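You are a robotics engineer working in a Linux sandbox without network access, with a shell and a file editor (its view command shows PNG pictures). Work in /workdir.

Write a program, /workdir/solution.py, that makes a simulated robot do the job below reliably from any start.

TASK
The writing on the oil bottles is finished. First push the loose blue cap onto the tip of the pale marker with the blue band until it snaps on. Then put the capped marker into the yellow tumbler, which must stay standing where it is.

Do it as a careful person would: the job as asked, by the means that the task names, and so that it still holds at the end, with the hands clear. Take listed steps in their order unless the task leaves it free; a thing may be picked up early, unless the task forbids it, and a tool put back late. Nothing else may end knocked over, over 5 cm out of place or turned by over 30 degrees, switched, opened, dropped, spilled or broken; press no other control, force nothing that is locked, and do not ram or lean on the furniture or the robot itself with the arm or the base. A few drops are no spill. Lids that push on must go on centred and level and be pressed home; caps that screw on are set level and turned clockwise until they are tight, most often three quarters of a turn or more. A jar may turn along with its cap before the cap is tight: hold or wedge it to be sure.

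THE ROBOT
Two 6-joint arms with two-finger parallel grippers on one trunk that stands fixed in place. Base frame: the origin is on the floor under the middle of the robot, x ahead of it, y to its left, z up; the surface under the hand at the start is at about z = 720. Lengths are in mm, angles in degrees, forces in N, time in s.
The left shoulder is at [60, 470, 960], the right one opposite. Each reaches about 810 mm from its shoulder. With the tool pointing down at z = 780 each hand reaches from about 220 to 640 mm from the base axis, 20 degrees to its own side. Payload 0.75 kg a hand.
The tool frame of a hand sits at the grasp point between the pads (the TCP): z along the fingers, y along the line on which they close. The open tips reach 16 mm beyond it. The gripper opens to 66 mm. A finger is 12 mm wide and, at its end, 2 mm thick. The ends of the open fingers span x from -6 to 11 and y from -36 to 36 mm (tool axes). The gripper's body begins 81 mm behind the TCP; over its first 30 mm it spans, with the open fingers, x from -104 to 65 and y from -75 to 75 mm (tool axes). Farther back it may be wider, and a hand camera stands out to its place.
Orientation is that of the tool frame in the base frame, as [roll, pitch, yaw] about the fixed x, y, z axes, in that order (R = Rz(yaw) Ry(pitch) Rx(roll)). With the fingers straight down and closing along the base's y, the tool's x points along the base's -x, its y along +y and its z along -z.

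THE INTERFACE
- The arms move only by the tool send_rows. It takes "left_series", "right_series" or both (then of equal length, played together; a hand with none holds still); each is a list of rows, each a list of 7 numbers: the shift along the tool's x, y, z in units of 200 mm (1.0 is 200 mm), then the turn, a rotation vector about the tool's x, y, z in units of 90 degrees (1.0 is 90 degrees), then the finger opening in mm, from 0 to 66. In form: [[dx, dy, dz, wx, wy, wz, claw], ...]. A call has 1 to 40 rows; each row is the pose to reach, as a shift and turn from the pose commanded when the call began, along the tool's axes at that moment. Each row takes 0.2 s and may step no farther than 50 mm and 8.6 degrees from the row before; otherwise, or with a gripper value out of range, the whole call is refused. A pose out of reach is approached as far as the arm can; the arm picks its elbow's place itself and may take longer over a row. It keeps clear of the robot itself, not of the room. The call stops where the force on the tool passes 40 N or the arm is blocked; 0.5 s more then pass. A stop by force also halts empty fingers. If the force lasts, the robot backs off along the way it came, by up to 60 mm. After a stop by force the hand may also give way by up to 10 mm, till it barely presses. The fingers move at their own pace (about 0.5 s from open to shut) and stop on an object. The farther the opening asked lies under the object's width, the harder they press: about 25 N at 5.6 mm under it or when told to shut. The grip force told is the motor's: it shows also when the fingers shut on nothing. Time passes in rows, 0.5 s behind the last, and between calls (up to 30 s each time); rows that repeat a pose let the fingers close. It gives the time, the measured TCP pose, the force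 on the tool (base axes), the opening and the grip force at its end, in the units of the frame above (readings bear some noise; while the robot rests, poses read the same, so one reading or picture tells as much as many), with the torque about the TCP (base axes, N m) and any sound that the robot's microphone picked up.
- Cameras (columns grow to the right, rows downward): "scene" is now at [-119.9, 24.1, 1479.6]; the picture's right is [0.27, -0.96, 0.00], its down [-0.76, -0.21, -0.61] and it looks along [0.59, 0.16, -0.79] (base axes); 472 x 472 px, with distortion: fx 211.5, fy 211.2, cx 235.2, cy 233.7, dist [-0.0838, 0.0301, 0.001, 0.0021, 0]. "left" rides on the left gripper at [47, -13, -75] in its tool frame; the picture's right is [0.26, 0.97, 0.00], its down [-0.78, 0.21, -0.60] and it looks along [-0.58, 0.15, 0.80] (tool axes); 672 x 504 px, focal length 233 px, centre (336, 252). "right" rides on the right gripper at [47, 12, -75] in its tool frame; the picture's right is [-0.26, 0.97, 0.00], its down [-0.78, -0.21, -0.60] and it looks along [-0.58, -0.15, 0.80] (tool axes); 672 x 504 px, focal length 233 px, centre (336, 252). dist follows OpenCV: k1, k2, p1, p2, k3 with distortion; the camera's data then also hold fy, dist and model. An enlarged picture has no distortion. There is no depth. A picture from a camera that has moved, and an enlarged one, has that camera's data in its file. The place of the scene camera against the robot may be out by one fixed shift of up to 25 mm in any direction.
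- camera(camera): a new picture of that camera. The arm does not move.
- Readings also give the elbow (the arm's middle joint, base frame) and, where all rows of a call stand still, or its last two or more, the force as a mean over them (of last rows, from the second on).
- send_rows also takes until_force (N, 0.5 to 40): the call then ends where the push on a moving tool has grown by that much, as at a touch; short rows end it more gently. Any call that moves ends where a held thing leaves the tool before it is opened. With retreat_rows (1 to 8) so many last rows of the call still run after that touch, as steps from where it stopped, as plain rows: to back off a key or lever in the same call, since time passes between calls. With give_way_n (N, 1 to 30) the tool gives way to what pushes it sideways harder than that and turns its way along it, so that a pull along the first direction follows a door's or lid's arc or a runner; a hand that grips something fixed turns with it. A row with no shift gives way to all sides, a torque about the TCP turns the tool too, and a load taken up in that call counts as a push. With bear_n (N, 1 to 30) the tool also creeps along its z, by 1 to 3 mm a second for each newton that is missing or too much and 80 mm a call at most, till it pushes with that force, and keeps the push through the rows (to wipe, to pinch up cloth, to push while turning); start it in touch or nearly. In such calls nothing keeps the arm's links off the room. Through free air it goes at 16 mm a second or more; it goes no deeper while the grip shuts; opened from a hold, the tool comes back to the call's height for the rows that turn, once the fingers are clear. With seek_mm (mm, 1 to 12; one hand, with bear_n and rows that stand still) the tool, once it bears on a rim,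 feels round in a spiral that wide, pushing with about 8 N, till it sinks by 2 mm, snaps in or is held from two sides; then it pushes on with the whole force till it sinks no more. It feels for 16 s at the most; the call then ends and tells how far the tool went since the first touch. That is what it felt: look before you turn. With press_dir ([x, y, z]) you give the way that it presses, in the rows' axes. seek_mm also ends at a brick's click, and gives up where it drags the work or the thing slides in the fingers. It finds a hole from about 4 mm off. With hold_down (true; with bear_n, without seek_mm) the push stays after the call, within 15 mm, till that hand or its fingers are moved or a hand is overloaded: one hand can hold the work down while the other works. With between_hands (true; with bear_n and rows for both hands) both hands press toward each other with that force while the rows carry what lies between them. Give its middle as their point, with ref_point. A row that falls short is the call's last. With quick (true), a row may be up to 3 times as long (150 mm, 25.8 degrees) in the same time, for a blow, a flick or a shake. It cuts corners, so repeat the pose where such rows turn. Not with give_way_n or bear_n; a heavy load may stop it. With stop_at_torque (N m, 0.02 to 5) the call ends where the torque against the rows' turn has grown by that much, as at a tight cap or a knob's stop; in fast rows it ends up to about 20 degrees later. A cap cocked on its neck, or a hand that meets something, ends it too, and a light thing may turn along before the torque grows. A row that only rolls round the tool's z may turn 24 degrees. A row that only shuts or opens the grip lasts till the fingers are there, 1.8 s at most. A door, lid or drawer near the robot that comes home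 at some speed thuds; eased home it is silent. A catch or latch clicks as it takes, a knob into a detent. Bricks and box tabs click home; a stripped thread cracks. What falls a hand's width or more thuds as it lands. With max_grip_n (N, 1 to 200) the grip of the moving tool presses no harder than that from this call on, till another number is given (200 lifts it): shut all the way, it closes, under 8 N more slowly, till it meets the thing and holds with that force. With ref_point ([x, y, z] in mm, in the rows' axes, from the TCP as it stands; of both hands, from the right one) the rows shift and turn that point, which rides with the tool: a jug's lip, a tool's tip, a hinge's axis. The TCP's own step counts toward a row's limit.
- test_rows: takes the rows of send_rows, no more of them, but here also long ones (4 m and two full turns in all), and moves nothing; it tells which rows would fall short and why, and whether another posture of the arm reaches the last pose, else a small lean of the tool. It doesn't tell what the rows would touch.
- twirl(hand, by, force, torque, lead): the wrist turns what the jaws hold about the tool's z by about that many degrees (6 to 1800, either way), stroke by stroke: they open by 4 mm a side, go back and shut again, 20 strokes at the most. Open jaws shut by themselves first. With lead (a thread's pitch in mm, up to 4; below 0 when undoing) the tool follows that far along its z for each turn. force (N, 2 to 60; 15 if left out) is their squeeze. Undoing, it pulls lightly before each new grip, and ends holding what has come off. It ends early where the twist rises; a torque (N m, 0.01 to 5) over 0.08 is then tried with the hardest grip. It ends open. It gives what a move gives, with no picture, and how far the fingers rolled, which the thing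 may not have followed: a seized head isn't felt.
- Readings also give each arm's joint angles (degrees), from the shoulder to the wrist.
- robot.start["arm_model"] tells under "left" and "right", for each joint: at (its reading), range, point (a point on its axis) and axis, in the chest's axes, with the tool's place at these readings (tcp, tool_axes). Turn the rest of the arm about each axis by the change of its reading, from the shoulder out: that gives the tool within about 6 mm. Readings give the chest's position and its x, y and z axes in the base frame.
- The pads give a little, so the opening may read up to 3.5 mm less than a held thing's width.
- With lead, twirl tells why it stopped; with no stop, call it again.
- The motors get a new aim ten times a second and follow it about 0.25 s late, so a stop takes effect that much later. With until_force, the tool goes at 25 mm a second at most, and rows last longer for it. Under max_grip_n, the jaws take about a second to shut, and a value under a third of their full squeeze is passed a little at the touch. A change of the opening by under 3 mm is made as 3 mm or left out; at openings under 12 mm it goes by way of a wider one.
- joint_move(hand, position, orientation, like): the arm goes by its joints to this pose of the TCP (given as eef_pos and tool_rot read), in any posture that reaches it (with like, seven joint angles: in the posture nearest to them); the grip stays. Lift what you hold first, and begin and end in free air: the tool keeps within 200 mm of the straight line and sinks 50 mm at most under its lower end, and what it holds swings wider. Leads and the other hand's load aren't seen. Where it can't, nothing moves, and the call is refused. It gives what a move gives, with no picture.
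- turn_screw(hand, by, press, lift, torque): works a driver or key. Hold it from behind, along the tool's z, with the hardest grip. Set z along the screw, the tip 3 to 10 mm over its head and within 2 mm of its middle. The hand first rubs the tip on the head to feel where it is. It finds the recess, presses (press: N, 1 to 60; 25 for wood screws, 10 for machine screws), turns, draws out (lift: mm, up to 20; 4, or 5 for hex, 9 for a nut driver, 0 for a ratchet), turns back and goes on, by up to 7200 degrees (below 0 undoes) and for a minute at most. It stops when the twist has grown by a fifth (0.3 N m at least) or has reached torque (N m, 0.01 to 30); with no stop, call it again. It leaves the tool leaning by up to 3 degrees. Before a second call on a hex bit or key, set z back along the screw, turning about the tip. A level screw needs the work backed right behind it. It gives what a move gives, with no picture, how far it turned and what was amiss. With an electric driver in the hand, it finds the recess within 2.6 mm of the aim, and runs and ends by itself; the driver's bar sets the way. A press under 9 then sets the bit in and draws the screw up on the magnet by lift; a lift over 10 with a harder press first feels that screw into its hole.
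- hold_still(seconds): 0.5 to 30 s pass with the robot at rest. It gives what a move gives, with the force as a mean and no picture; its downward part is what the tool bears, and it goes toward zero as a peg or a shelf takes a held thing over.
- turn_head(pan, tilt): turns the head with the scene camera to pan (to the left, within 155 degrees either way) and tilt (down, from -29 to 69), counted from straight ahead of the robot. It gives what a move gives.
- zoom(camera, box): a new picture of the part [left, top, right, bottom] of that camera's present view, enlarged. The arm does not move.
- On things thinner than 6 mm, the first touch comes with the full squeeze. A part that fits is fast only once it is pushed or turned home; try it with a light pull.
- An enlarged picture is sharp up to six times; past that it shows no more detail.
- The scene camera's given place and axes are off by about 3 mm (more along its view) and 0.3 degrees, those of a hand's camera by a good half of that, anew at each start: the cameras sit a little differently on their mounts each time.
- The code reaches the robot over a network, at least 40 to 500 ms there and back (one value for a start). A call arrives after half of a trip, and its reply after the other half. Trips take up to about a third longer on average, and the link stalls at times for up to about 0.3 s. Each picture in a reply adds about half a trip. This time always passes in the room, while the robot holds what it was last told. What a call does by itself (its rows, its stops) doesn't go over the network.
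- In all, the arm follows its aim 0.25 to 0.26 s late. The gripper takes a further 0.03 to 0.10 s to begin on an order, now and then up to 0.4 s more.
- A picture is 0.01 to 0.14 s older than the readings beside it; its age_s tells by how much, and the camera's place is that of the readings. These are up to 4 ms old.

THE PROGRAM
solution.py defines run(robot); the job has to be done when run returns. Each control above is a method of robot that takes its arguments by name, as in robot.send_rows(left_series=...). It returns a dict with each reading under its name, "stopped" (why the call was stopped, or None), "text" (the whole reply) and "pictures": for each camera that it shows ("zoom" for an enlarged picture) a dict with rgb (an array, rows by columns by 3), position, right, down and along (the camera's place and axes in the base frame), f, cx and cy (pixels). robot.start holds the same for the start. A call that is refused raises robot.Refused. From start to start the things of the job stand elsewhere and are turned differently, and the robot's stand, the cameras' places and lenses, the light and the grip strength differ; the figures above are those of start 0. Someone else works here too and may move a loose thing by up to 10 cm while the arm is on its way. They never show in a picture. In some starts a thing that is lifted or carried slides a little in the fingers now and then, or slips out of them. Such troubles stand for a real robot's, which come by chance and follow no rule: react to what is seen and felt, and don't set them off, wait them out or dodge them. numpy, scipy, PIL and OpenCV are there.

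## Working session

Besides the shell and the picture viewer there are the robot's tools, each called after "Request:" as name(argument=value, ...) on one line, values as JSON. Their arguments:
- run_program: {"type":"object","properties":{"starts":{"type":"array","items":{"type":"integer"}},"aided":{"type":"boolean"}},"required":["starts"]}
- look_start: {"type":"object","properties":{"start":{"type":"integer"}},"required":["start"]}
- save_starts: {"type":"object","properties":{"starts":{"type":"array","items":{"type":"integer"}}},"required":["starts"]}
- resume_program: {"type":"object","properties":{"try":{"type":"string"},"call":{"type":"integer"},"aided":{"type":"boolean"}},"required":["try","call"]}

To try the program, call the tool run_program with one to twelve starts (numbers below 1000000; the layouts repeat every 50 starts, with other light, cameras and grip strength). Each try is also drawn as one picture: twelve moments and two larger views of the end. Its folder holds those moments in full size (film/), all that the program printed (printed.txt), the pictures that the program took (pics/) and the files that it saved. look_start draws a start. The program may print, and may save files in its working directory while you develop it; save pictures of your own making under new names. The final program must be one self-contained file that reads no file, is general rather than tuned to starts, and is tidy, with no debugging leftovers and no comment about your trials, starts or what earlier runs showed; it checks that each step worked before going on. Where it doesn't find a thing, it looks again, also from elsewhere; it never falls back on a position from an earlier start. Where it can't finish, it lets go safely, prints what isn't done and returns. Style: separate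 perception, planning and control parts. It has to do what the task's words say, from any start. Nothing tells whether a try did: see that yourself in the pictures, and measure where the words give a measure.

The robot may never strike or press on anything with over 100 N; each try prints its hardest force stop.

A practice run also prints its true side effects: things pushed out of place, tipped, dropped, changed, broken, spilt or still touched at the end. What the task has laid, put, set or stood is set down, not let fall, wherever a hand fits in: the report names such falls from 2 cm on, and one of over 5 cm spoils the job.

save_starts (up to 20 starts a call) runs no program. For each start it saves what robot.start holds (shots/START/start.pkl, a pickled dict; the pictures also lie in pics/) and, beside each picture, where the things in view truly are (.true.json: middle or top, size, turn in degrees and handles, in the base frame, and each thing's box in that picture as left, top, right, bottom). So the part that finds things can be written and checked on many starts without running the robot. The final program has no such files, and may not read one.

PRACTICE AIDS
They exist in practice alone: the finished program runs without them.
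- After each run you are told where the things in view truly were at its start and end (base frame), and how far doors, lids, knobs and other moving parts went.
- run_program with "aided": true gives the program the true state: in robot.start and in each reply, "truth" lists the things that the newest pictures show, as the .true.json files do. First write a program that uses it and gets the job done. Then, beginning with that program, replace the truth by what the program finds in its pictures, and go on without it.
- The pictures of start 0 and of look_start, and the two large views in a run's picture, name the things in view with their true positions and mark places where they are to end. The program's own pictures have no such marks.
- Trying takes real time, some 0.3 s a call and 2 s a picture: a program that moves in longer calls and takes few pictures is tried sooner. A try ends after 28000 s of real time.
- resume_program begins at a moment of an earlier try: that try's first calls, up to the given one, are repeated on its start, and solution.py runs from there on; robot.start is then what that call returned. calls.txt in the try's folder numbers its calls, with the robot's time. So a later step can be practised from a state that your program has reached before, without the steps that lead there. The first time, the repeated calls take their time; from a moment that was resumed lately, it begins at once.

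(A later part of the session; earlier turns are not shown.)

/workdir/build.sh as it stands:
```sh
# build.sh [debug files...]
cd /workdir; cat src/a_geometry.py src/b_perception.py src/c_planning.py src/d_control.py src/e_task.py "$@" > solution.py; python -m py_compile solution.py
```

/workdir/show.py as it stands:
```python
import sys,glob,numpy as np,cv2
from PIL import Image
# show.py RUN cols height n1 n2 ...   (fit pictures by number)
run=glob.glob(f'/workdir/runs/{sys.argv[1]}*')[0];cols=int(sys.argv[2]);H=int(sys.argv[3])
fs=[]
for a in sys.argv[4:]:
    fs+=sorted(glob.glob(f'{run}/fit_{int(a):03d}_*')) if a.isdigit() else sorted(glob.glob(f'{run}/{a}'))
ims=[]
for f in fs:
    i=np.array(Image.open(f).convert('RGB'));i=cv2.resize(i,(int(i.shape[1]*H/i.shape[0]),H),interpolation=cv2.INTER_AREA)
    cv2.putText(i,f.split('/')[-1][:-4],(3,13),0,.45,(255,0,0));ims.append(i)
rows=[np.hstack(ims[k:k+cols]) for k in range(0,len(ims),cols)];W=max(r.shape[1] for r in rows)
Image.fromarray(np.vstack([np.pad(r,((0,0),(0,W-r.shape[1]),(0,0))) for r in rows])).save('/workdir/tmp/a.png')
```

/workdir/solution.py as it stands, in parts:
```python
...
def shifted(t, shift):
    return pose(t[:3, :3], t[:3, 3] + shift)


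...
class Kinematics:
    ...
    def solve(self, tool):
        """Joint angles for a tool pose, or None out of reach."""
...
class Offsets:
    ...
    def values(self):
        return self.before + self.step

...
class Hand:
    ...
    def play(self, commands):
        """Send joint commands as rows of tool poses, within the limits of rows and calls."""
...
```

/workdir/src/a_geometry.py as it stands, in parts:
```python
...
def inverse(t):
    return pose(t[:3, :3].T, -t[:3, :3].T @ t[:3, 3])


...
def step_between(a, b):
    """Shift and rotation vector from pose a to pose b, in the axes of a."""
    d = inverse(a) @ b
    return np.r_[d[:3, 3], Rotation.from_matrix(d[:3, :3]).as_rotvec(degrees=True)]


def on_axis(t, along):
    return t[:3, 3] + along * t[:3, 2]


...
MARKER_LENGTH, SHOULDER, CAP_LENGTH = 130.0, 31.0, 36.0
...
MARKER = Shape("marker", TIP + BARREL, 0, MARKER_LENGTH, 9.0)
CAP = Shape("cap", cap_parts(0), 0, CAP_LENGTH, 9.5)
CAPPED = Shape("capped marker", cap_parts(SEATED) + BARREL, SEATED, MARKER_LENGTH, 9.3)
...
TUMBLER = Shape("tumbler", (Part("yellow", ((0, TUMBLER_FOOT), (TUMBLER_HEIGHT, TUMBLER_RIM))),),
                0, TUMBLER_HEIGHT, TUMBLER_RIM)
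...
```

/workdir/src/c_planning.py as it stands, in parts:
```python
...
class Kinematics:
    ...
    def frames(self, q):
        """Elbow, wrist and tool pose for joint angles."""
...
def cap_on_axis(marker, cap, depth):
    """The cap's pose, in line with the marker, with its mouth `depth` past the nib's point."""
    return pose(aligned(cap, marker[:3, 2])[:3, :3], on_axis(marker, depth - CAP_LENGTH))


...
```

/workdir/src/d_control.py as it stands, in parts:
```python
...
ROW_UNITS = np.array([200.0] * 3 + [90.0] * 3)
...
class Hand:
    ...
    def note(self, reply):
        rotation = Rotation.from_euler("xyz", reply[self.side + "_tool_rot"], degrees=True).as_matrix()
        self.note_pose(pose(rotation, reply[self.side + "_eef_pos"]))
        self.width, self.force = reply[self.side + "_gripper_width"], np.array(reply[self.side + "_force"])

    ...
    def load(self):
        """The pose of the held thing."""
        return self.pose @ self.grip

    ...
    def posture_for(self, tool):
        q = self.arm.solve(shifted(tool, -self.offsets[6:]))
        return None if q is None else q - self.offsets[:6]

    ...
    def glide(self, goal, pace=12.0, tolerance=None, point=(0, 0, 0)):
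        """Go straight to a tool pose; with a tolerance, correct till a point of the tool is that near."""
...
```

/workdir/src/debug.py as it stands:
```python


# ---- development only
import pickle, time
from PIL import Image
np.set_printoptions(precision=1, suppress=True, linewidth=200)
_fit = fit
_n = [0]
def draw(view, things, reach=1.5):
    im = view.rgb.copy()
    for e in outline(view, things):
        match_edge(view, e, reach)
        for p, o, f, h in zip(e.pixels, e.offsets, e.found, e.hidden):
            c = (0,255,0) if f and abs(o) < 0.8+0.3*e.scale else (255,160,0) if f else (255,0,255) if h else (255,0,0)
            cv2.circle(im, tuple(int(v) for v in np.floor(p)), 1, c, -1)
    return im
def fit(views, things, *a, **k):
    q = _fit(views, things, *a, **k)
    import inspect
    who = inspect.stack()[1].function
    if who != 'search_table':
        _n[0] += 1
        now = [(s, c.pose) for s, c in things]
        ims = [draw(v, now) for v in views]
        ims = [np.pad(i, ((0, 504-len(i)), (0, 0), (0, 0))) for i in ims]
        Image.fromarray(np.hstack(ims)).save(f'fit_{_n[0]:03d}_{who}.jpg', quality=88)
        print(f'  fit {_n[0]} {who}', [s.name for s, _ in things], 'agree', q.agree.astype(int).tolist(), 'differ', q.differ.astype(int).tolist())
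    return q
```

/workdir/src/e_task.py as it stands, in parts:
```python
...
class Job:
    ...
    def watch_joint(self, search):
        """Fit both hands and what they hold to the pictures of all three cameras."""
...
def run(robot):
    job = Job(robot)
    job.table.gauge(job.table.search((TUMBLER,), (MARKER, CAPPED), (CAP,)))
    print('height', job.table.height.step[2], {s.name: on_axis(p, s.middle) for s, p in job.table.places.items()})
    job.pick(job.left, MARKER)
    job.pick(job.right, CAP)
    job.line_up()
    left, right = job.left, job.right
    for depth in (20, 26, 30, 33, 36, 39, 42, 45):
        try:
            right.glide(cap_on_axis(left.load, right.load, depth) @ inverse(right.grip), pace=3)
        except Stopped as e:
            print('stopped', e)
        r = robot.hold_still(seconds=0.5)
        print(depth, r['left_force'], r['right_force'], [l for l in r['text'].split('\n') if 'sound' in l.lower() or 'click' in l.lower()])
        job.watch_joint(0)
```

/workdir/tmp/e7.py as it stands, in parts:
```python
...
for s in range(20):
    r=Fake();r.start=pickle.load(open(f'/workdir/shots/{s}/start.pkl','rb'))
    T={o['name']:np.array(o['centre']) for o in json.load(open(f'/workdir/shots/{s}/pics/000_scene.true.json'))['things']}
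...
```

View /workdir/tmp/a.png

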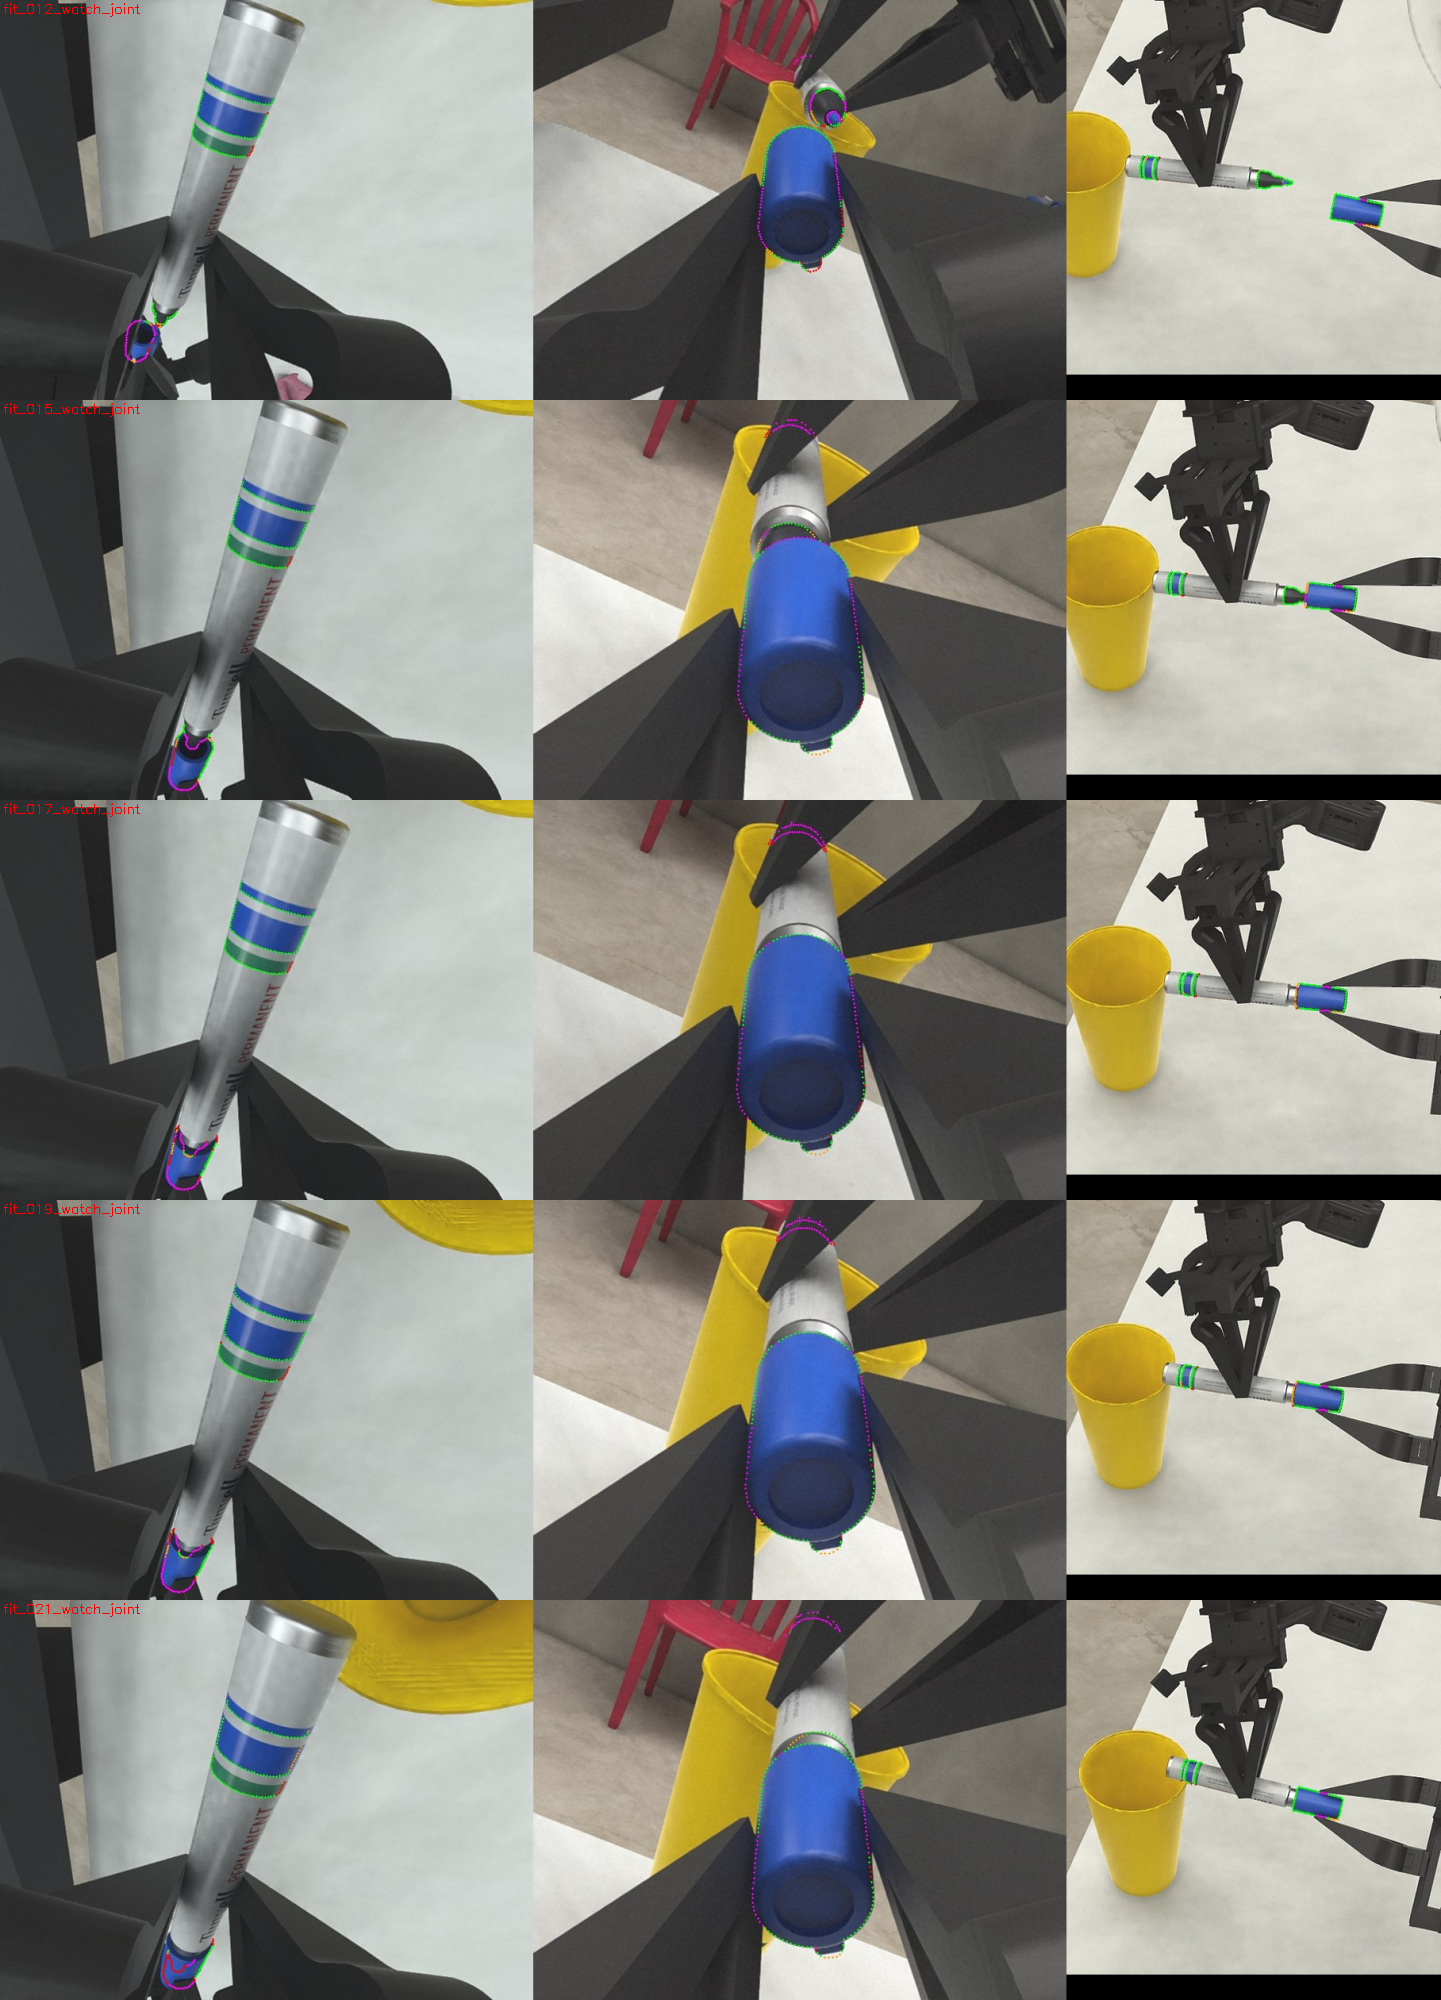

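```bash
cd /workdir && cat >> src/debug.py <<'EOF'

class Recorder:
    def __init__(self, robot):
        self._r, self.start, self.Refused, self.log, self.n = robot, robot.start, robot.Refused, [], 0
    def __getattr__(self, name):
        if name.startswith('_'): raise AttributeError(name)
        f = getattr(self._r, name)
        def call(**k):
            r = f(**k)
            self.n += 1
            job = _job[0]
            self.log.append(dict(n=self.n, name=name, args=k, reply={a: b for a, b in r.items() if a != 'pictures'},
                                 cmd=job and hasattr(job, 'right') and (job.left.command.copy(), job.right.command.copy())))
            extra = [l for l in r.get('text', '').split('\n') if name != 'zoom' and not l.startswith(('clock', 'left', 'right', 'chest', 'head', 'truth'))]
            if extra or r.get('stopped'): print('   >>', self.n, name, r.get('stopped'), extra)
            pickle.dump(self.log, open('log.pkl', 'wb'))
            return r
        return call
_job = [None]
class _P(pickle.Pickler):
    def persistent_id(self, o):
        if isinstance(o, Recorder): return 'robot'
        if isinstance(o, np.ndarray) and o.size > 1e5: return ('big', o.shape)
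        if isinstance(o, type) and o.__name__ in globals() and globals()[o.__name__] is o: return ('g', o.__name__)
        if isinstance(o, Shape): return ('g', [k for k in ('MARKER', 'CAP', 'CAPPED', 'TUMBLER') if globals()[k] is o][0])
def _state(job):
    return dict(places={s.name: p for s, p in job.table.places.items()}, height=job.table.height.step,
                hands={h.side: dict({k: getattr(h, k) for k in vars(h) if isinstance(getattr(h, k), (np.ndarray, float, int))}, held=h.held and h.held.name) for h in (job.left, job.right)})
def checkpoint(job, name):
    job.robot.hold_still(seconds=0.5)
    pickle.dump(_state(job), open(f'state_{name}.pkl', 'wb'))
    print('checkpoint', name, 'call', job.robot.n)
def restore(robot, start, state):
    shapes = {s.name: s for s in (MARKER, CAP, CAPPED, TUMBLER)}
    class Quiet:
        def __init__(s): s.start = start
        def joint_move(s, **k): return start
    job = Job(Quiet())
    job.robot = job.table.camera.robot = robot
    job.table.places = {shapes[n]: p for n, p in state['places'].items()}
    job.table.height.step = state['height']
    for h in (job.left, job.right):
        h.robot = h.camera.robot = robot
        vars(h).update(state['hands'][h.side]); h.held = shapes.get(h.held)
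    _job[0] = job
    return job
_init = Job.__init__
def _job_init(self, robot):
    _job[0] = self
    _init(self, robot)
Job.__init__ = _job_init
_run = run
def run(robot):
    pickle.dump(dict(robot.start), open('start.pkl', 'wb'))
    _run(Recorder(robot))
EOF
python - <<'EOF'
p='/workdir/src/debug.py';s=open(p).read()
a=s.index('class _P(');b=s.index('def _state')
open(p,'w').write(s[:a]+s[b:])
p='/workdir/src/e_task.py';s=open(p).read()
a=s.index('    left, right = job.left, job.right\n    for depth in (20')
s=s[:a]+'''    left, right = job.left, job.right
    checkpoint(job, 'lined')
    right.glide(cap_on_axis(left.load, right.load, 22) @ inverse(right.grip), pace=3, tolerance=0.8)
    job.watch_joint(0)
    checkpoint(job, 'in')
    goals = [left.q.copy(), right.posture_for(cap_on_axis(left.load, right.load, 31) @ inverse(right.grip))]
    for k in range(22):
        rows = {}
        for h, goal in zip((left, right), goals):
            new = h.command + 0.7 * (goal - h.q)
            step = step_between(h.arm.frames(h.command)[2], h.arm.frames(new)[2])
            rows[h.side + '_series'] = [[float(v) for v in np.r_[step * a / ROW_UNITS, 0]] for a in (0.5, 1, 1)]
            h.command = new
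        r = robot.send_rows(**rows)
        left.note(r); right.note(r)
        rel = inverse(left.load) @ right.load
        print(k, 'mouth', on_axis(rel, CAP_LENGTH), 'tilt', rel[:2, 2] * 57.3, left.force, right.force, left.command - left.q, right.command - right.q)
        if r['stopped'] or on_axis(rel, CAP_LENGTH)[2] > 30.5: break
    job.watch_joint(0)
'''
open(p,'w').write(s)
EOF
bash build.sh src/debug.py
```

```text
(no output)
```

Request:
run_program(starts=[0])

```text
start 0: the program ran to its end; ended at 124 s after 90 calls; force stops 0; side effects: marker is still touched; marker/cap is still touched; picture: runs/008_start0/film.png
truly, at the start (base frame, mm): blue marker middle [352.0, 59.0, 729.0], turned -2.0 degrees; yellow tumbler middle [386.0, 231.0, 791.0], turned 48.0 degrees; blue marker cap middle [340.0, -121.0, 738.0], turned -90.0 degrees
truly, at the end (base frame, mm): blue marker middle [354.0, 48.0, 846.0], turned -2.0 degrees; yellow tumbler middle [386.0, 231.0, 791.0], turned 48.0 degrees; blue marker cap middle [355.0, -9.0, 842.0], turned 1.0 degrees; black phone middle [747.0, -123.0, 725.0], turned -78.0 degrees; maroon rag middle [617.0, -370.0, 731.0], its own corners [[577.0, -232.0, 721.0], [501.0, -457.0, 727.0], [676.0, -468.0, 724.0], [711.0, -320.0, 725.0]], 63% lying open
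truly, parts that move: near sanitiser bottle press disc turns from 0 (shut) to 22 (open) degrees: 14 at the start, 14 to 14 on the way, 14 at the end
-0.3  0.6] [11.4 -6.3  3.4] [ -8.5 -12.4   6.6] [-0.5 -1.6  0.5 -0.6 -0.8  0.1] [ 0.8 -0.6 -1.1  0.2  0.9 -0.2]
3 mouth [ 7.7 -2.2 28.1] tilt [-0.1  0.3] [ 8.7 -2.3  0.5] [ -7.9 -13.6   7.9] [-0.7 -1.9  0.3 -0.8 -0.8  0. ] [ 0.8 -0.6 -0.9  0.1  0.7 -0.1]
4 mouth [ 7.5 -2.  28.2] tilt [-0.1  0.4] [ 2.   6.  -2.5] [ -8.2 -14.    7.7] [-0.9 -2.2  0.1 -0.9 -0.7  0.1] [ 0.8 -0.6 -0.8 -0.1  0.5  0.1]
5 mouth [ 7.4 -1.9 28.5] tilt [0.  0.2] [16.9 -6.4 -1.4] [-1.1 -9.8  4.9] [-1.  -2.5 -0.1 -1.1 -0.5 -0. ] [ 0.9 -0.6 -0.7 -0.2  0.3 -0. ]
6 mouth [ 7.3 -1.8 28.4] tilt [-0.1  0.5] [ 2.5  7.9 -6.5] [ 0.3 -9.2  3.7] [-1.1 -2.7 -0.4 -1.4 -0.3  0.2] [ 0.9 -0.7 -0.6 -0.4  0.1  0.2]
7 mouth [ 6.7 -1.3 28.4] tilt [-0.2  0.5] [ 3.4  6.8 -8.4] [-0.3 -9.8  4.8] [-1.1 -2.9 -0.6 -1.8 -0.3  0.5] [ 0.9 -0.7 -0.4 -0.5 -0.1  0.3]
8 mouth [ 2.8 -1.4 28.8] tilt [-1.1 -0.5] [-5.2 15.8 -8.4] [ -3.4 -12.    2.9] [-1.1 -3.  -0.8 -2.  -0.6  0.4] [ 0.9 -0.8 -0.3  0.3  0.1 -0.3]
9 mouth [ 2.1 -1.2 28.9] tilt [-0.7 -0.1] [-2.5 13.1 -9.1] [ 4.6 -7.5  1.1] [-1.2 -3.2 -0.6 -2.2 -0.9  0.4] [ 0.9 -0.8 -0.2  0.3  0.1 -0.1]
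   >> 81 send_rows None ['heard: snap']
10 mouth [ 1.1 -1.2 29.9] tilt [-0.   0.1] [20.5 -7.  -6.6] [ 2.6 -9.1  0.2] [-1.3 -3.3 -0.6 -2.2 -0.5  0.2] [ 1.  -0.9 -0.1  0.3  0.1 -0.1]
11 mouth [ 0.8 -1.  29.9] tilt [0.1 0.2] [20.8 -6.9 -7.6] [ 4.1 -8.1  0.8] [-1.4 -3.4 -0.7 -2.2 -0.2  0.1] [ 1.1 -1.  -0.1  0.3  0.1 -0.1]
12 mouth [ 0.7 -0.9 30. ] tilt [0.  0.4] [22.1 -8.4 -9.8] [ 3.6 -8.6 -1. ] [-1.5 -3.4 -0.9 -2.2  0.1  0.2] [ 1.2 -1.  -0.1  0.4  0.2 -0.1]
13 mouth [-0.1 -1.  29.8] tilt [0.  0.4] [ 16.4  -2.2 -11.6] [ 3.4 -9.9 -0.4] [-1.6 -3.4 -1.1 -2.2  0.3  0.3] [ 1.2 -1.  -0.1  0.3  0.2 -0.1]
14 mouth [-0.4 -0.7 30.2] tilt [-0.2  0.1] [  1.8  10.  -11.5] [ 5.6 -4.6 -4.1] [-1.6 -3.4 -1.2 -2.1 -0.1  0.3] [ 0.9 -1.1 -0.3 -0.   0.2 -0.1]
15 mouth [-1.1 -0.4 30.4] tilt [-0.1  0.1] [  7.1   8.2 -10.3] [ 0.7 -8.   0.3] [-1.6 -3.3 -1.2 -2.1 -0.3  0.4] [ 0.7 -1.1 -0.4 -0.2  0.1 -0.2]
16 mouth [-1.5 -0.7 30.6] tilt [-0.2 -0.2] [  0.5  14.3 -11.2] [ -5.3 -12.3   2.9] [-1.7 -3.2 -1.2 -2.  -0.5  0.5] [ 0.7 -1.  -0.4  0.1  0.1 -0.4]
  fit 17 watch_joint ['marker', 'cap'] agree [[101, 15], [6, 54], [56, 30]] differ [[24, 4], [10, 19], [30, 1]]
   left grip step [-4.8  0.8  1.4  1.3  3.4  0.1] offsets [ 0.3 -0.3 -0.5  2.3  0.3  2.4  8.4 -1.6  2.1]
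   right grip step [ 0.2  0.4 -0.5  1.5 -0.8  1.1] offsets [-0.1 -0.  -0.4 -2.  -0.5  0.3  8.6  5.3 -0.6]
  mouth [ 2.5  1.6 25.8] tilt [-2.   0.1]
```

```bash
cd /workdir; sed -n '/fit 12/,$p' runs/008_start0/printed.txt | head -40; python show.py 008 1 500 16 17; python - <<'EOF'
import pickle,numpy as np
np.set_printoptions(precision=2,suppress=True,linewidth=200)
L=pickle.load(open('/workdir/runs/008_start0/log.pkl','rb'))
print([e for e in L if e['n']==81][0]['reply'])
EOF
```

```text
  fit 12 watch_joint ['marker', 'cap'] agree [[128, 5], [24, 48], [95, 49]] differ [[9, 6], [19, 28], [7, 2]]
   left grip step [-0.3 -0.   0.1 -0.1  0.2 -0.1] offsets [ 0.4 -0.2 -0.4  2.2  0.1  0.6  8.  -2.2  1.7]
   right grip step [ 0.3 -0.1  0.4  0.   0.4 -0.2] offsets [-0.2  0.1 -0.3 -1.3 -0.8  0.3  6.7  4.6 -0.9]
  mouth [  7.2  -2.2 -35.9] tilt [-0.6 -0.1]
  fit 13 watch_joint ['marker', 'cap'] agree [[114, 4], [21, 59], [95, 50]] differ [[9, 4], [23, 21], [6, 0]]
   left grip step [ 0.1  0.  -0.1 -0.  -0.1 -0.1] offsets [ 0.4 -0.2 -0.5  2.3  0.2  1.1  8.1 -1.9  1.9]
   right grip step [ 0.1 -0.  -0.2 -0.1  0.  -3.8] offsets [-0.1  0.1 -0.3 -1.3 -0.8  0.3  7.   5.  -0.9]
  mouth [  0.4   1.3 -16.1] tilt [-0.1 -0.6]
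  fit 14 watch_joint ['marker', 'cap'] agree [[112, 13], [11, 51], [99, 48]] differ [[7, 11], [25, 20], [5, 1]]
   left grip step [-0.   0.1 -0.1  0.  -0.1 -0.1] offsets [ 0.3 -0.3 -0.5  2.3  0.2  1.7  8.2 -1.7  2. ]
   right grip step [-0.   0.  -0.2  0.1 -0.1  0.7] offsets [-0.1  0.  -0.4 -1.7 -0.7  0.3  7.6  4.7 -0.7]
  mouth [-1.1  0.5 -3.6] tilt [-0.1 -1.1]
  fit 15 watch_joint ['marker', 'cap'] agree [[104, 12], [15, 46], [87, 44]] differ [[9, 8], [14, 22], [11, 1]]
   left grip step [ 0.5 -0.5 -0.2 -0.3 -0.4 -0. ] offsets [ 0.3 -0.3 -0.5  2.3  0.3  2.1  8.3 -1.7  2. ]
   right grip step [-0.   0.  -0.   0.1 -0.  -0.4] offsets [-0.1  0.  -0.4 -2.  -0.6  0.2  8.3  5.  -0.7]
  mouth [-0.6  1.   8.1] tilt [ 0.2 -0.9]
checkpoint lined call 65
  fit 16 watch_joint ['marker', 'cap'] agree [[109, 15], [4, 55], [57, 39]] differ [[9, 15], [12, 20], [4, 2]]
   left grip step [-0.9  0.4  0.1  0.2  0.5 -0. ] offsets [ 0.3 -0.3 -0.5  2.2  0.3  2.1  8.3 -1.3  2. ]
   right grip step [ 0.1  0.   0.  -0.  -0.1 -1. ] offsets [-0.1 -0.  -0.4 -2.  -0.6  0.2  8.6  5.3 -0.6]
  mouth [ 0.6  0.3 20.8] tilt [-0.3  0.1]
checkpoint in call 70
0 mouth [ 3.1 -2.  27.4] tilt [-0.3  0.6] [-1.4  3.7  2.7] [ -6.5 -11.5  -1.6] [-0.1 -1.  -0.1 -0.1 -0.1 -0.1] [ 0.6 -1.7 -0.9  0.5  0.4  0. ]
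1 mouth [ 6.3 -2.1 28. ] tilt [-0.1  0.6] [10.2 -4.5  3.2] [ -8.4 -12.9   4.2] [-0.4 -1.3  0.4 -0.4 -0.5  0. ] [ 0.8 -1.  -1.   0.4  0.7 -0.1]
2 mouth [ 7.7 -2.1 27.9] tilt [-0.3  0.6] [11.4 -6.3  3.4] [ -8.5 -12.4   6.6] [-0.5 -1.6  0.5 -0.6 -0.8  0.1] [ 0.8 -0.6 -1.1  0.2  0.9 -0.2]
3 mouth [ 7.7 -2.2 28.1] tilt [-0.1  0.3] [ 8.7 -2.3  0.5] [ -7.9 -13.6   7.9] [-0.7 -1.9  0.3 -0.8 -0.8  0. ] [ 0.8 -0.6 -0.9  0.1  0.7 -0.1]
4 mouth [ 7.5 -2.  28.2] tilt [-0.1  0.4] [ 2.   6.  -2.5] [ -8.2 -14.    7.7] [-0.9 -2.2  0.1 -0.9 -0.7  0.1] [ 0.8 -0.6 -0.8 -0.1  0.5  0.1]
5 mouth [ 7.4 -1.9 28.5] tilt [0.  0.2] [16.9 -6.4 -1.4] [-1.1 -9.8  4.9] [-1.  -2.5 -0.1 -1.1 -0.5 -0. ] [ 0.9 -0.6 -0.7 -0.2  0.3 -0. ]
6 mouth [ 7.3 -1.8 28.4] tilt [-0.1  0.5] [ 2.5  7.9 -6.5] [ 0.3 -9.2  3.7] [-1.1 -2.7 -0.4 -1.4 -0.3  0.2] [ 0.9 -0.7 -0.6 -0.4  0.1  0.2]
7 mouth [ 6.7 -1.3 28.4] tilt [-0.2  0.5] [ 3.4  6.8 -8.4] [-0.3 -9.8  4.8] [-1.1 -2.9 -0.6 -1.8 -0.3  0.5] [ 0.9 -0.7 -0.4 -0.5 -0.1  0.3]
8 mouth [ 2.8 -1.4 28.8] tilt [-1.1 -0.5] [-5.2 15.8 -8.4] [ -3.4 -12.    2.9] [-1.1 -3.  -0.8 -2.  -0.6  0.4] [ 0.9 -0.8 -0.3  0.3  0.1 -0.3]
9 mouth [ 2.1 -1.2 28.9] tilt [-0.7 -0.1] [-2.5 13.1 -9.1] [ 4.6 -7.5  1.1] [-1.2 -3.2 -0.6 -2.2 -0.9  0.4] [ 0.9 -0.8 -0.2  0.3  0.1 -0.1]
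   >> 81 send_rows None ['heard: snap']
10 mouth [ 1.1 -1.2 29.9] tilt [-0.   0.1] [20.5 -7.  -6.6] [ 2.6 -9.1  0.2] [-1.3 -3.3 -0.6 -2.2 -0.5  0.2] [ 1.  -0.9 -0.1  0.3  0.1 -0.1]
11 mouth [ 0.8 -1.  29.9] tilt [0.1 0.2] [20.8 -6.9 -7.6] [ 4.1 -8.1  0.8] [-1.4 -3.4 -0.7 -2.2 -0.2  0.1] [ 1.1 -1.  -0.1  0.3  0.1 -0.1]
12 mouth [ 0.7 -0.9 30. ] tilt [0.  0.4] [22.1 -8.4 -9.8] [ 3.6 -8.6 -1. ] [-1.5 -3.4 -0.9 -2.2  0.1  0.2] [ 1.2 -1.  -0.1  0.4  0.2 -0.1]
13 mouth [-0.1 -1.  29.8] tilt [0.  0.4] [ 16.4  -2.2 -11.6] [ 3.4 -9.9 -0.4] [-1.6 -3.4 -1.1 -2.2  0.3  0.3] [ 1.2 -1.  -0.1  0.3  0.2 -0.1]
14 mouth [-0.4 -0.7 30.2] tilt [-0.2  0.1] [  1.8  10.  -11.5] [ 5.6 -4.6 -4.1] [-1.6 -3.4 -1.2 -2.1 -0.1  0.3] [ 0.9 -1.1 -0.3 -0.   0.2 -0.1]
15 mouth [-1.1 -0.4 30.4] tilt [-0.1  0.1] [  7.1   8.2 -10.3] [ 0.7 -8.   0.3] [-1.6 -3.3 -1.2 -2.1 -0.3  0.4] [ 0.7 -1.1 -0.4 -0.2  0.1 -0.2]
16 mouth [-1.5 -0.7 30.6] tilt [-0.2 -0.2] [  0.5  14.3 -11.2] [ -5.3 -12.3   2.9] [-1.7 -3.2 -1.2 -2.  -0.5  0.5] [ 0.7 -1.  -0.4  0.1  0.1 -0.4]
{'stopped': None, 'text': "clock: 112.0\nleft_eef_pos: [358.6, 46.1, 847.6]\nleft_tool_rot: [-155.9, 14.4, 96.7]\nleft_force: [20.5, -7.0, -6.6]\nleft_ft_torque: [0.61, 0.11, -0.3]\nleft_gripper_width: 16.3\nleft_gripper_force: 25.2\nleft_joint angles: [44.6, 43.1, 0.0, 69.3, 28.5, 74.7, -51.2]\nleft_elbow: [237.0, 295.9, 1138.1]\nright_eef_pos: [367.4, -27.0, 843.3]\nright_tool_rot: [88.6, -28.1, 178.0]\nright_force: [2.6, -9.1, 0.2]\nright_ft_torque: [0.19, -0.01, 0.28]\nright_gripper_width: 18.6\nright_gripper_force: 25.2\nright_joint angles: [39.3, 48.6, 0.0, 107.7, 129.8, 75.6, -44.0]\nright_elbow: [264.8, -303.0, 1114.0]\nleft joints allow a turn about the tool's z of: [120.0, -220.0]\nright joints allow a turn about the tool's z of: [220.0, -130.0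]\nchest position: [0.1, 0.1, 960.0]\nchest axes: [[1.0, 0.0, 0.0], [0.0, 1.0, 0.0], [0.0, 0.0, 1.0]]\nhead pan, tilt: [15.5, 52.1]\nheard: snap", 'clock': 112.0, 'left_eef_pos': [358.6, 46.1, 847.6], 'left_tool_rot': [-155.9, 14.4, 96.7], 'left_force': [20.5, -7.0, -6.6], 'left_ft_torque': [0.61, 0.11, -0.3], 'left_gripper_width': 16.3, 'left_gripper_force': 25.2, 'left_joint angles': [44.6, 43.1, 0.0, 69.3, 28.5, 74.7, -51.2], 'left_elbow': [237.0, 295.9, 1138.1], 'right_eef_pos': [367.4, -27.0, 843.3], 'right_tool_rot': [88.6, -28.1, 178.0], 'right_force': [2.6, -9.1, 0.2], 'right_ft_torque': [0.19, -0.01, 0.28], 'right_gripper_width': 18.6, 'right_gripper_force': 25.2, 'right_joint angles': [39.3, 48.6, 0.0, 107.7, 129.8, 75.6, -44.0], 'right_elbow': [264.8, -303.0, 1114.0], "left joints allow a turn about the tool's z of": [120.0, -220.0], "right joints allow a turn about the tool's z of": [220.0, -130.0], 'chest position': [0.1, 0.1, 960.0], 'chest axes': [[1.0, 0.0, 0.0], [0.0, 1.0, 0.0], [0.0, 0.0, 1.0]], 'head pan, tilt': [15.5, 52.1], 'heard': 'snap'}
```

View /workdir/tmp/a.png

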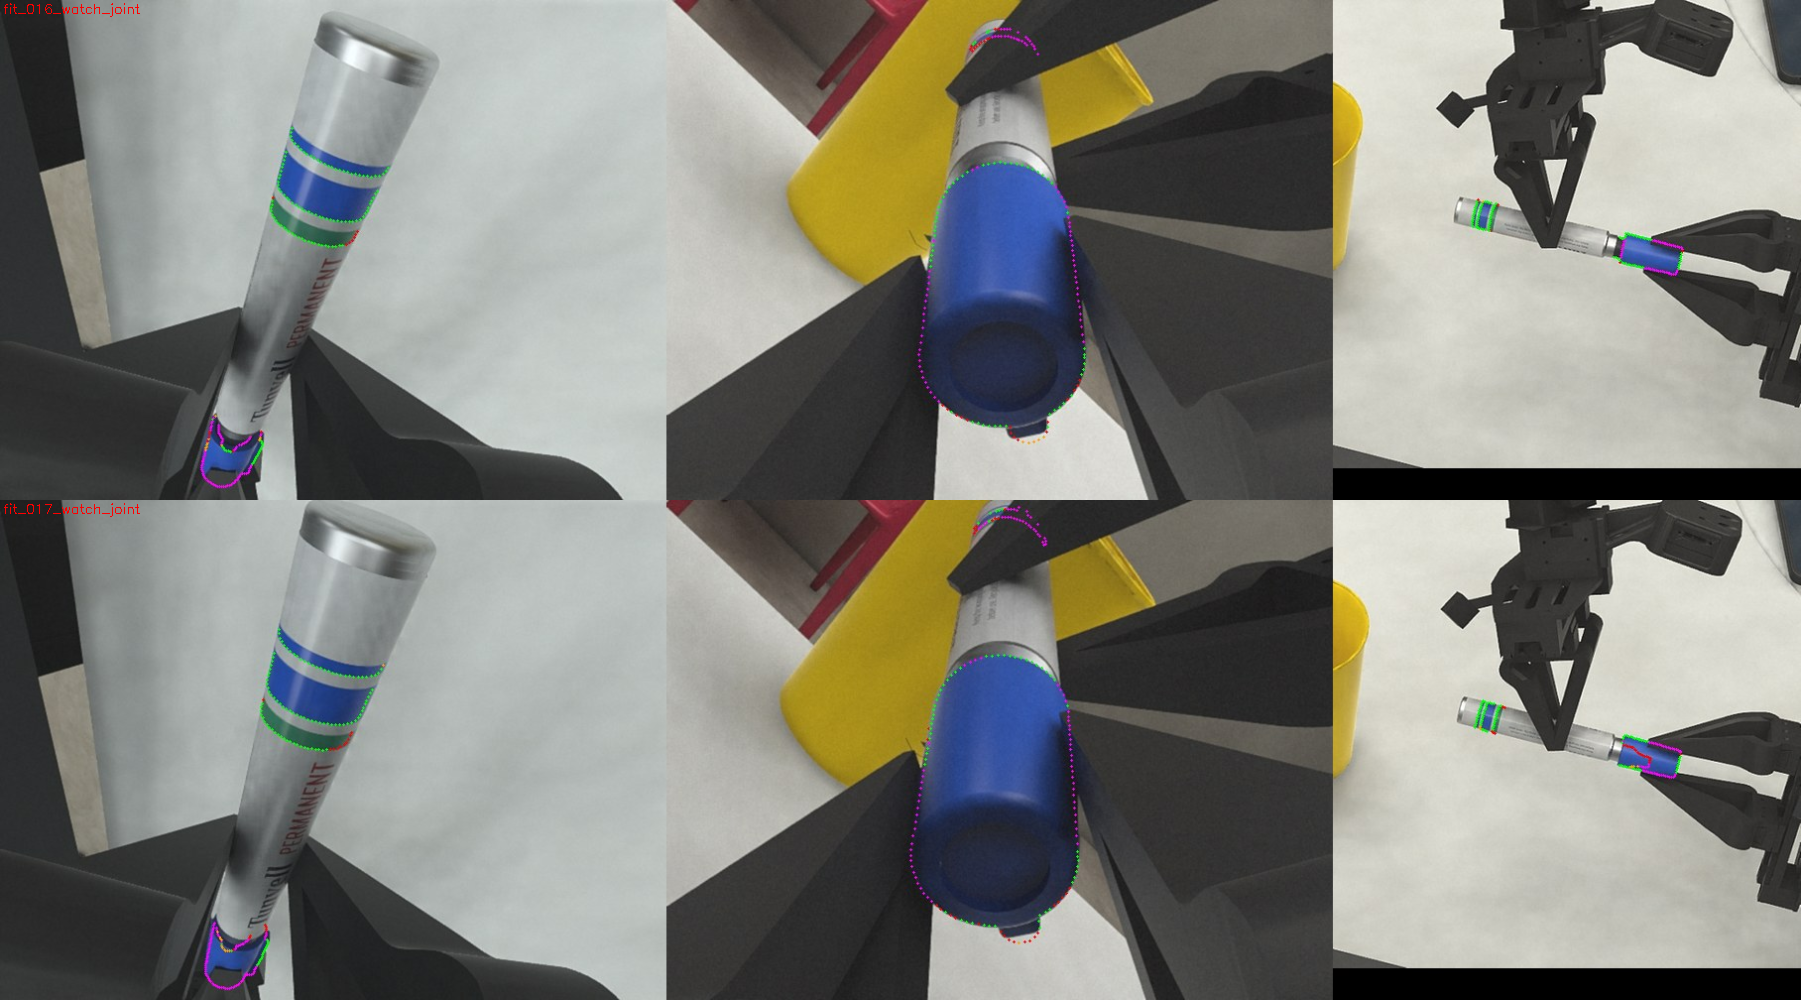

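```bash
cd /workdir && cat > mkresume.py <<'EOF'
# mkresume.py RUN state expfile : builds solution.py for resume_program
import sys,glob,pickle,base64,zlib,subprocess,numpy as np
run=glob.glob(f'/workdir/runs/{sys.argv[1]}*')[0]
root=run if len(sys.argv)<5 else glob.glob(f'/workdir/runs/{sys.argv[4]}*')[0]
start=pickle.load(open(root+'/start.pkl','rb'));state=pickle.load(open(f'{run}/state_{sys.argv[2]}.pkl','rb'))
for p in start['pictures'].values():
    p['rgb']=np.repeat(np.repeat(p['rgb'][::8,::8],8,0),8,1)
blob=base64.b64encode(zlib.compress(pickle.dumps((start,state)))).decode()
open('/workdir/tmp/tail.py','w').write(f'''
import base64, zlib
def run(robot):
    robot = Recorder(robot)
    start, state = pickle.loads(zlib.decompress(base64.b64decode("{blob}")))
    experiment(restore(robot, start, state), robot)
'''+open(sys.argv[3]).read())
subprocess.run('bash build.sh src/debug.py tmp/tail.py',shell=True,cwd='/workdir')
EOF
cat > tmp/x1.py <<'EOF'
def experiment(job, robot):
    left, right = job.left, job.right
    axis = left.load[:3, 2]
    def step(d):
        goal = shifted(right.arm.frames(right.command)[2], d * axis)
        try: right.play([right.arm.solve(goal)])
        except Stopped as e: print('stop', e)
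        r = robot.log[-1]['reply']
        left.note(r); right.note(r)
        rel = inverse(left.load) @ right.load
        print(d, 'mouth', on_axis(rel, CAP_LENGTH), 'tilt', rel[:2, 2] * 57.3, 'F %.1f %.1f' % (left.force @ axis, right.force @ axis), left.force, right.force, left.command - left.q, right.command - right.q)
    for k in range(16): step(3)
    job.watch_joint(0)
    for k in range(24): step(-3)
    job.watch_joint(0)
EOF
python mkresume.py 008 in tmp/x1.py; ls -la solution.py
```

```text
-rw-r--r-- 1 agent agent 146357 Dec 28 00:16 solution.py
```

Request:
resume_program(try="runs/008_start0", call=70)

```text
start 0: the program ran to its end; ended at 146 s after 46 calls; force stops 0; side effects: marker is still touched; marker/cap is still touched; picture: runs/009_start0/film.png
truly, at the start (base frame, mm): blue marker middle [352.0, 59.0, 729.0], turned -2.0 degrees; yellow tumbler middle [386.0, 231.0, 791.0], turned 48.0 degrees; blue marker cap middle [340.0, -121.0, 738.0], turned -90.0 degrees
truly, at the end (base frame, mm): blue marker middle [360.0, 63.0, 853.0], turned -3.0 degrees; yellow tumbler middle [386.0, 231.0, 791.0], turned 48.0 degrees; blue marker cap middle [357.0, -38.0, 846.0], turned -3.0 degrees; black phone middle [747.0, -123.0, 725.0], turned -78.0 degrees; maroon rag middle [617.0, -370.0, 731.0], its own corners [[577.0, -232.0, 721.0], [501.0, -457.0, 727.0], [676.0, -468.0, 724.0], [711.0, -320.0, 725.0]], 63% lying open
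truly, parts that move: near sanitiser bottle press disc turns from 0 (shut) to 22 (open) degrees: 14 at the start, 14 to 14 on the way, 14 at the end
.6] F 1.8 14.8 [-6.8  2.  -1.2] [10.  14.4 -8.9] [ 0.5 -1.2 -0.3  0.2  0.   0.3] [-0.7 -1.9  0.6 -0.4  0.3 -0.4]
-3 mouth [12.2 -0.3 51.8] tilt [0.2 0.2] F 0.1 17.0 [-5.4  0.3 -2.1] [ 9.3 16.7 -9. ] [ 0.7 -1.1 -0.3  0.4  0.1  0.3] [-0.8 -1.9  0.8 -0.3  0.4 -0.6]
-3 mouth [12.1 -0.6 51.5] tilt [ 0.4 -0.1] F -0.4 18.5 [-7.5 -0.2 -2.3] [ 8.6 18.2 -9.3] [ 0.9 -1.2 -0.2  0.7  0.2  0.3] [-1.  -1.9  0.7 -0.4  0.3 -0.4]
-3 mouth [12.5 -0.8 51.7] tilt [ 0.5 -0.4] F -3.6 20.7 [-7.6 -3.3 -1.6] [10.8 20.3 -8.8] [ 1.1 -1.3 -0.2  0.9  0.3  0.2] [-1.3 -1.8  0.6 -0.5  0.4 -0.4]
-3 mouth [12.7 -0.7 50.7] tilt [ 0.6 -0.7] F -4.6 22.7 [-7.1 -4.4 -2.1] [ 8.7 22.4 -8.7] [ 1.3 -1.2 -0.3  1.1  0.5  0.2] [-1.4 -1.7  0.6 -0.4  0.4 -0.4]
   >> 35 send_rows None ['heard: pop']
-3 mouth [ 8.4 -2.6 32.1] tilt [-0.2  1.1] F 0.6 8.1 [-2.2  0.7 -0.2] [ 7.2  7.8 -8. ] [ 0.2 -1.2 -0.1  0.   0.2  0.3] [-0.2 -1.8  0.1 -0.   0.5 -0.3]
-3 mouth [ 8.3 -1.3 28.8] tilt [-0.2  1.1] F -0.1 7.6 [-1.5 -0.1 -0.4] [ 6.8  7.3 -8. ] [ 0.2 -1.2 -0.1  0.   0.1  0.3] [-0.1 -2.   0.4  0.2  0.5 -0.4]
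-3 mouth [ 7.4 -1.5 26.2] tilt [-0.2  1.1] F 0.7 7.5 [-1.8  0.8 -0.3] [ 8.5  7.2 -8.3] [ 0.2 -1.2 -0.1  0.   0.2  0.3] [-0.1 -2.1  0.5  0.1  0.5 -0.5]
-3 mouth [ 5.4 -1.9 22.8] tilt [-0.3  1.2] F 0.4 8.2 [-1.7  0.5  0.1] [  7.5   7.9 -10.3] [ 0.2 -1.2 -0.1  0.   0.2  0.3] [-0.2 -2.2  0.3  0.   0.6 -0.4]
-3 mouth [ 4.8 -1.1 19.4] tilt [-0.3  1.1] F 0.0 8.8 [-1.7  0.1 -1. ] [  9.    8.5 -11.9] [ 0.2 -1.2 -0.1  0.   0.2  0.3] [-0.1 -2.3  0.4  0.1  0.5 -0.5]
-3 mouth [ 3.8 -1.6 15.5] tilt [-0.4  1.1] F 0.2 9.5 [-1.8  0.3 -0.6] [  9.    9.2 -11.5] [ 0.2 -1.2 -0.1  0.   0.2  0.2] [-0.  -2.3  0.3  0.2  0.5 -0.4]
-3 mouth [ 3.4 -1.5 13. ] tilt [-0.4  1.1] F 0.4 8.3 [-1.4  0.4 -0.8] [  9.4   7.9 -12.4] [ 0.2 -1.2 -0.2  0.   0.2  0.2] [-0.1 -2.4  0.4  0.2  0.5 -0.4]
-3 mouth [ 3.9 -1.9 10.2] tilt [-0.4  1.1] F 0.6 8.6 [-1.3  0.6 -0.8] [  8.5   8.3 -13. ] [ 0.2 -1.2 -0.1  0.   0.2  0.2] [-0.1 -2.4  0.4  0.2  0.6 -0.5]
-3 mouth [ 4.  -1.3  6.7] tilt [-0.4  1. ] F 0.5 7.6 [-1.3  0.5 -0.4] [  8.4   7.3 -12.2] [ 0.1 -1.2 -0.2  0.   0.1  0.1] [-0.1 -2.5  0.5  0.1  0.5 -0.4]
  fit 2 watch_joint ['marker', 'cap'] agree [[6, 15], [9, 68], [0, 48]] differ [[108, 6], [52, 11], [101, 1]]
   left grip step [ 1.8  3.1  0.   1.7 -1.  -0.2] offsets [ 0.4 -0.2 -0.5  2.   0.2  1.3  7.8 -0.5  1.9]
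   right grip step [-0.2  0.8 -0.1  2.7  2.2  1.5] offsets [-0.1  0.  -0.4 -1.7 -0.7  0.2  7.5  4.2 -0.7]
  mouth [ 1.1 -0.  -1.7] tilt [3.1 5.5]
```

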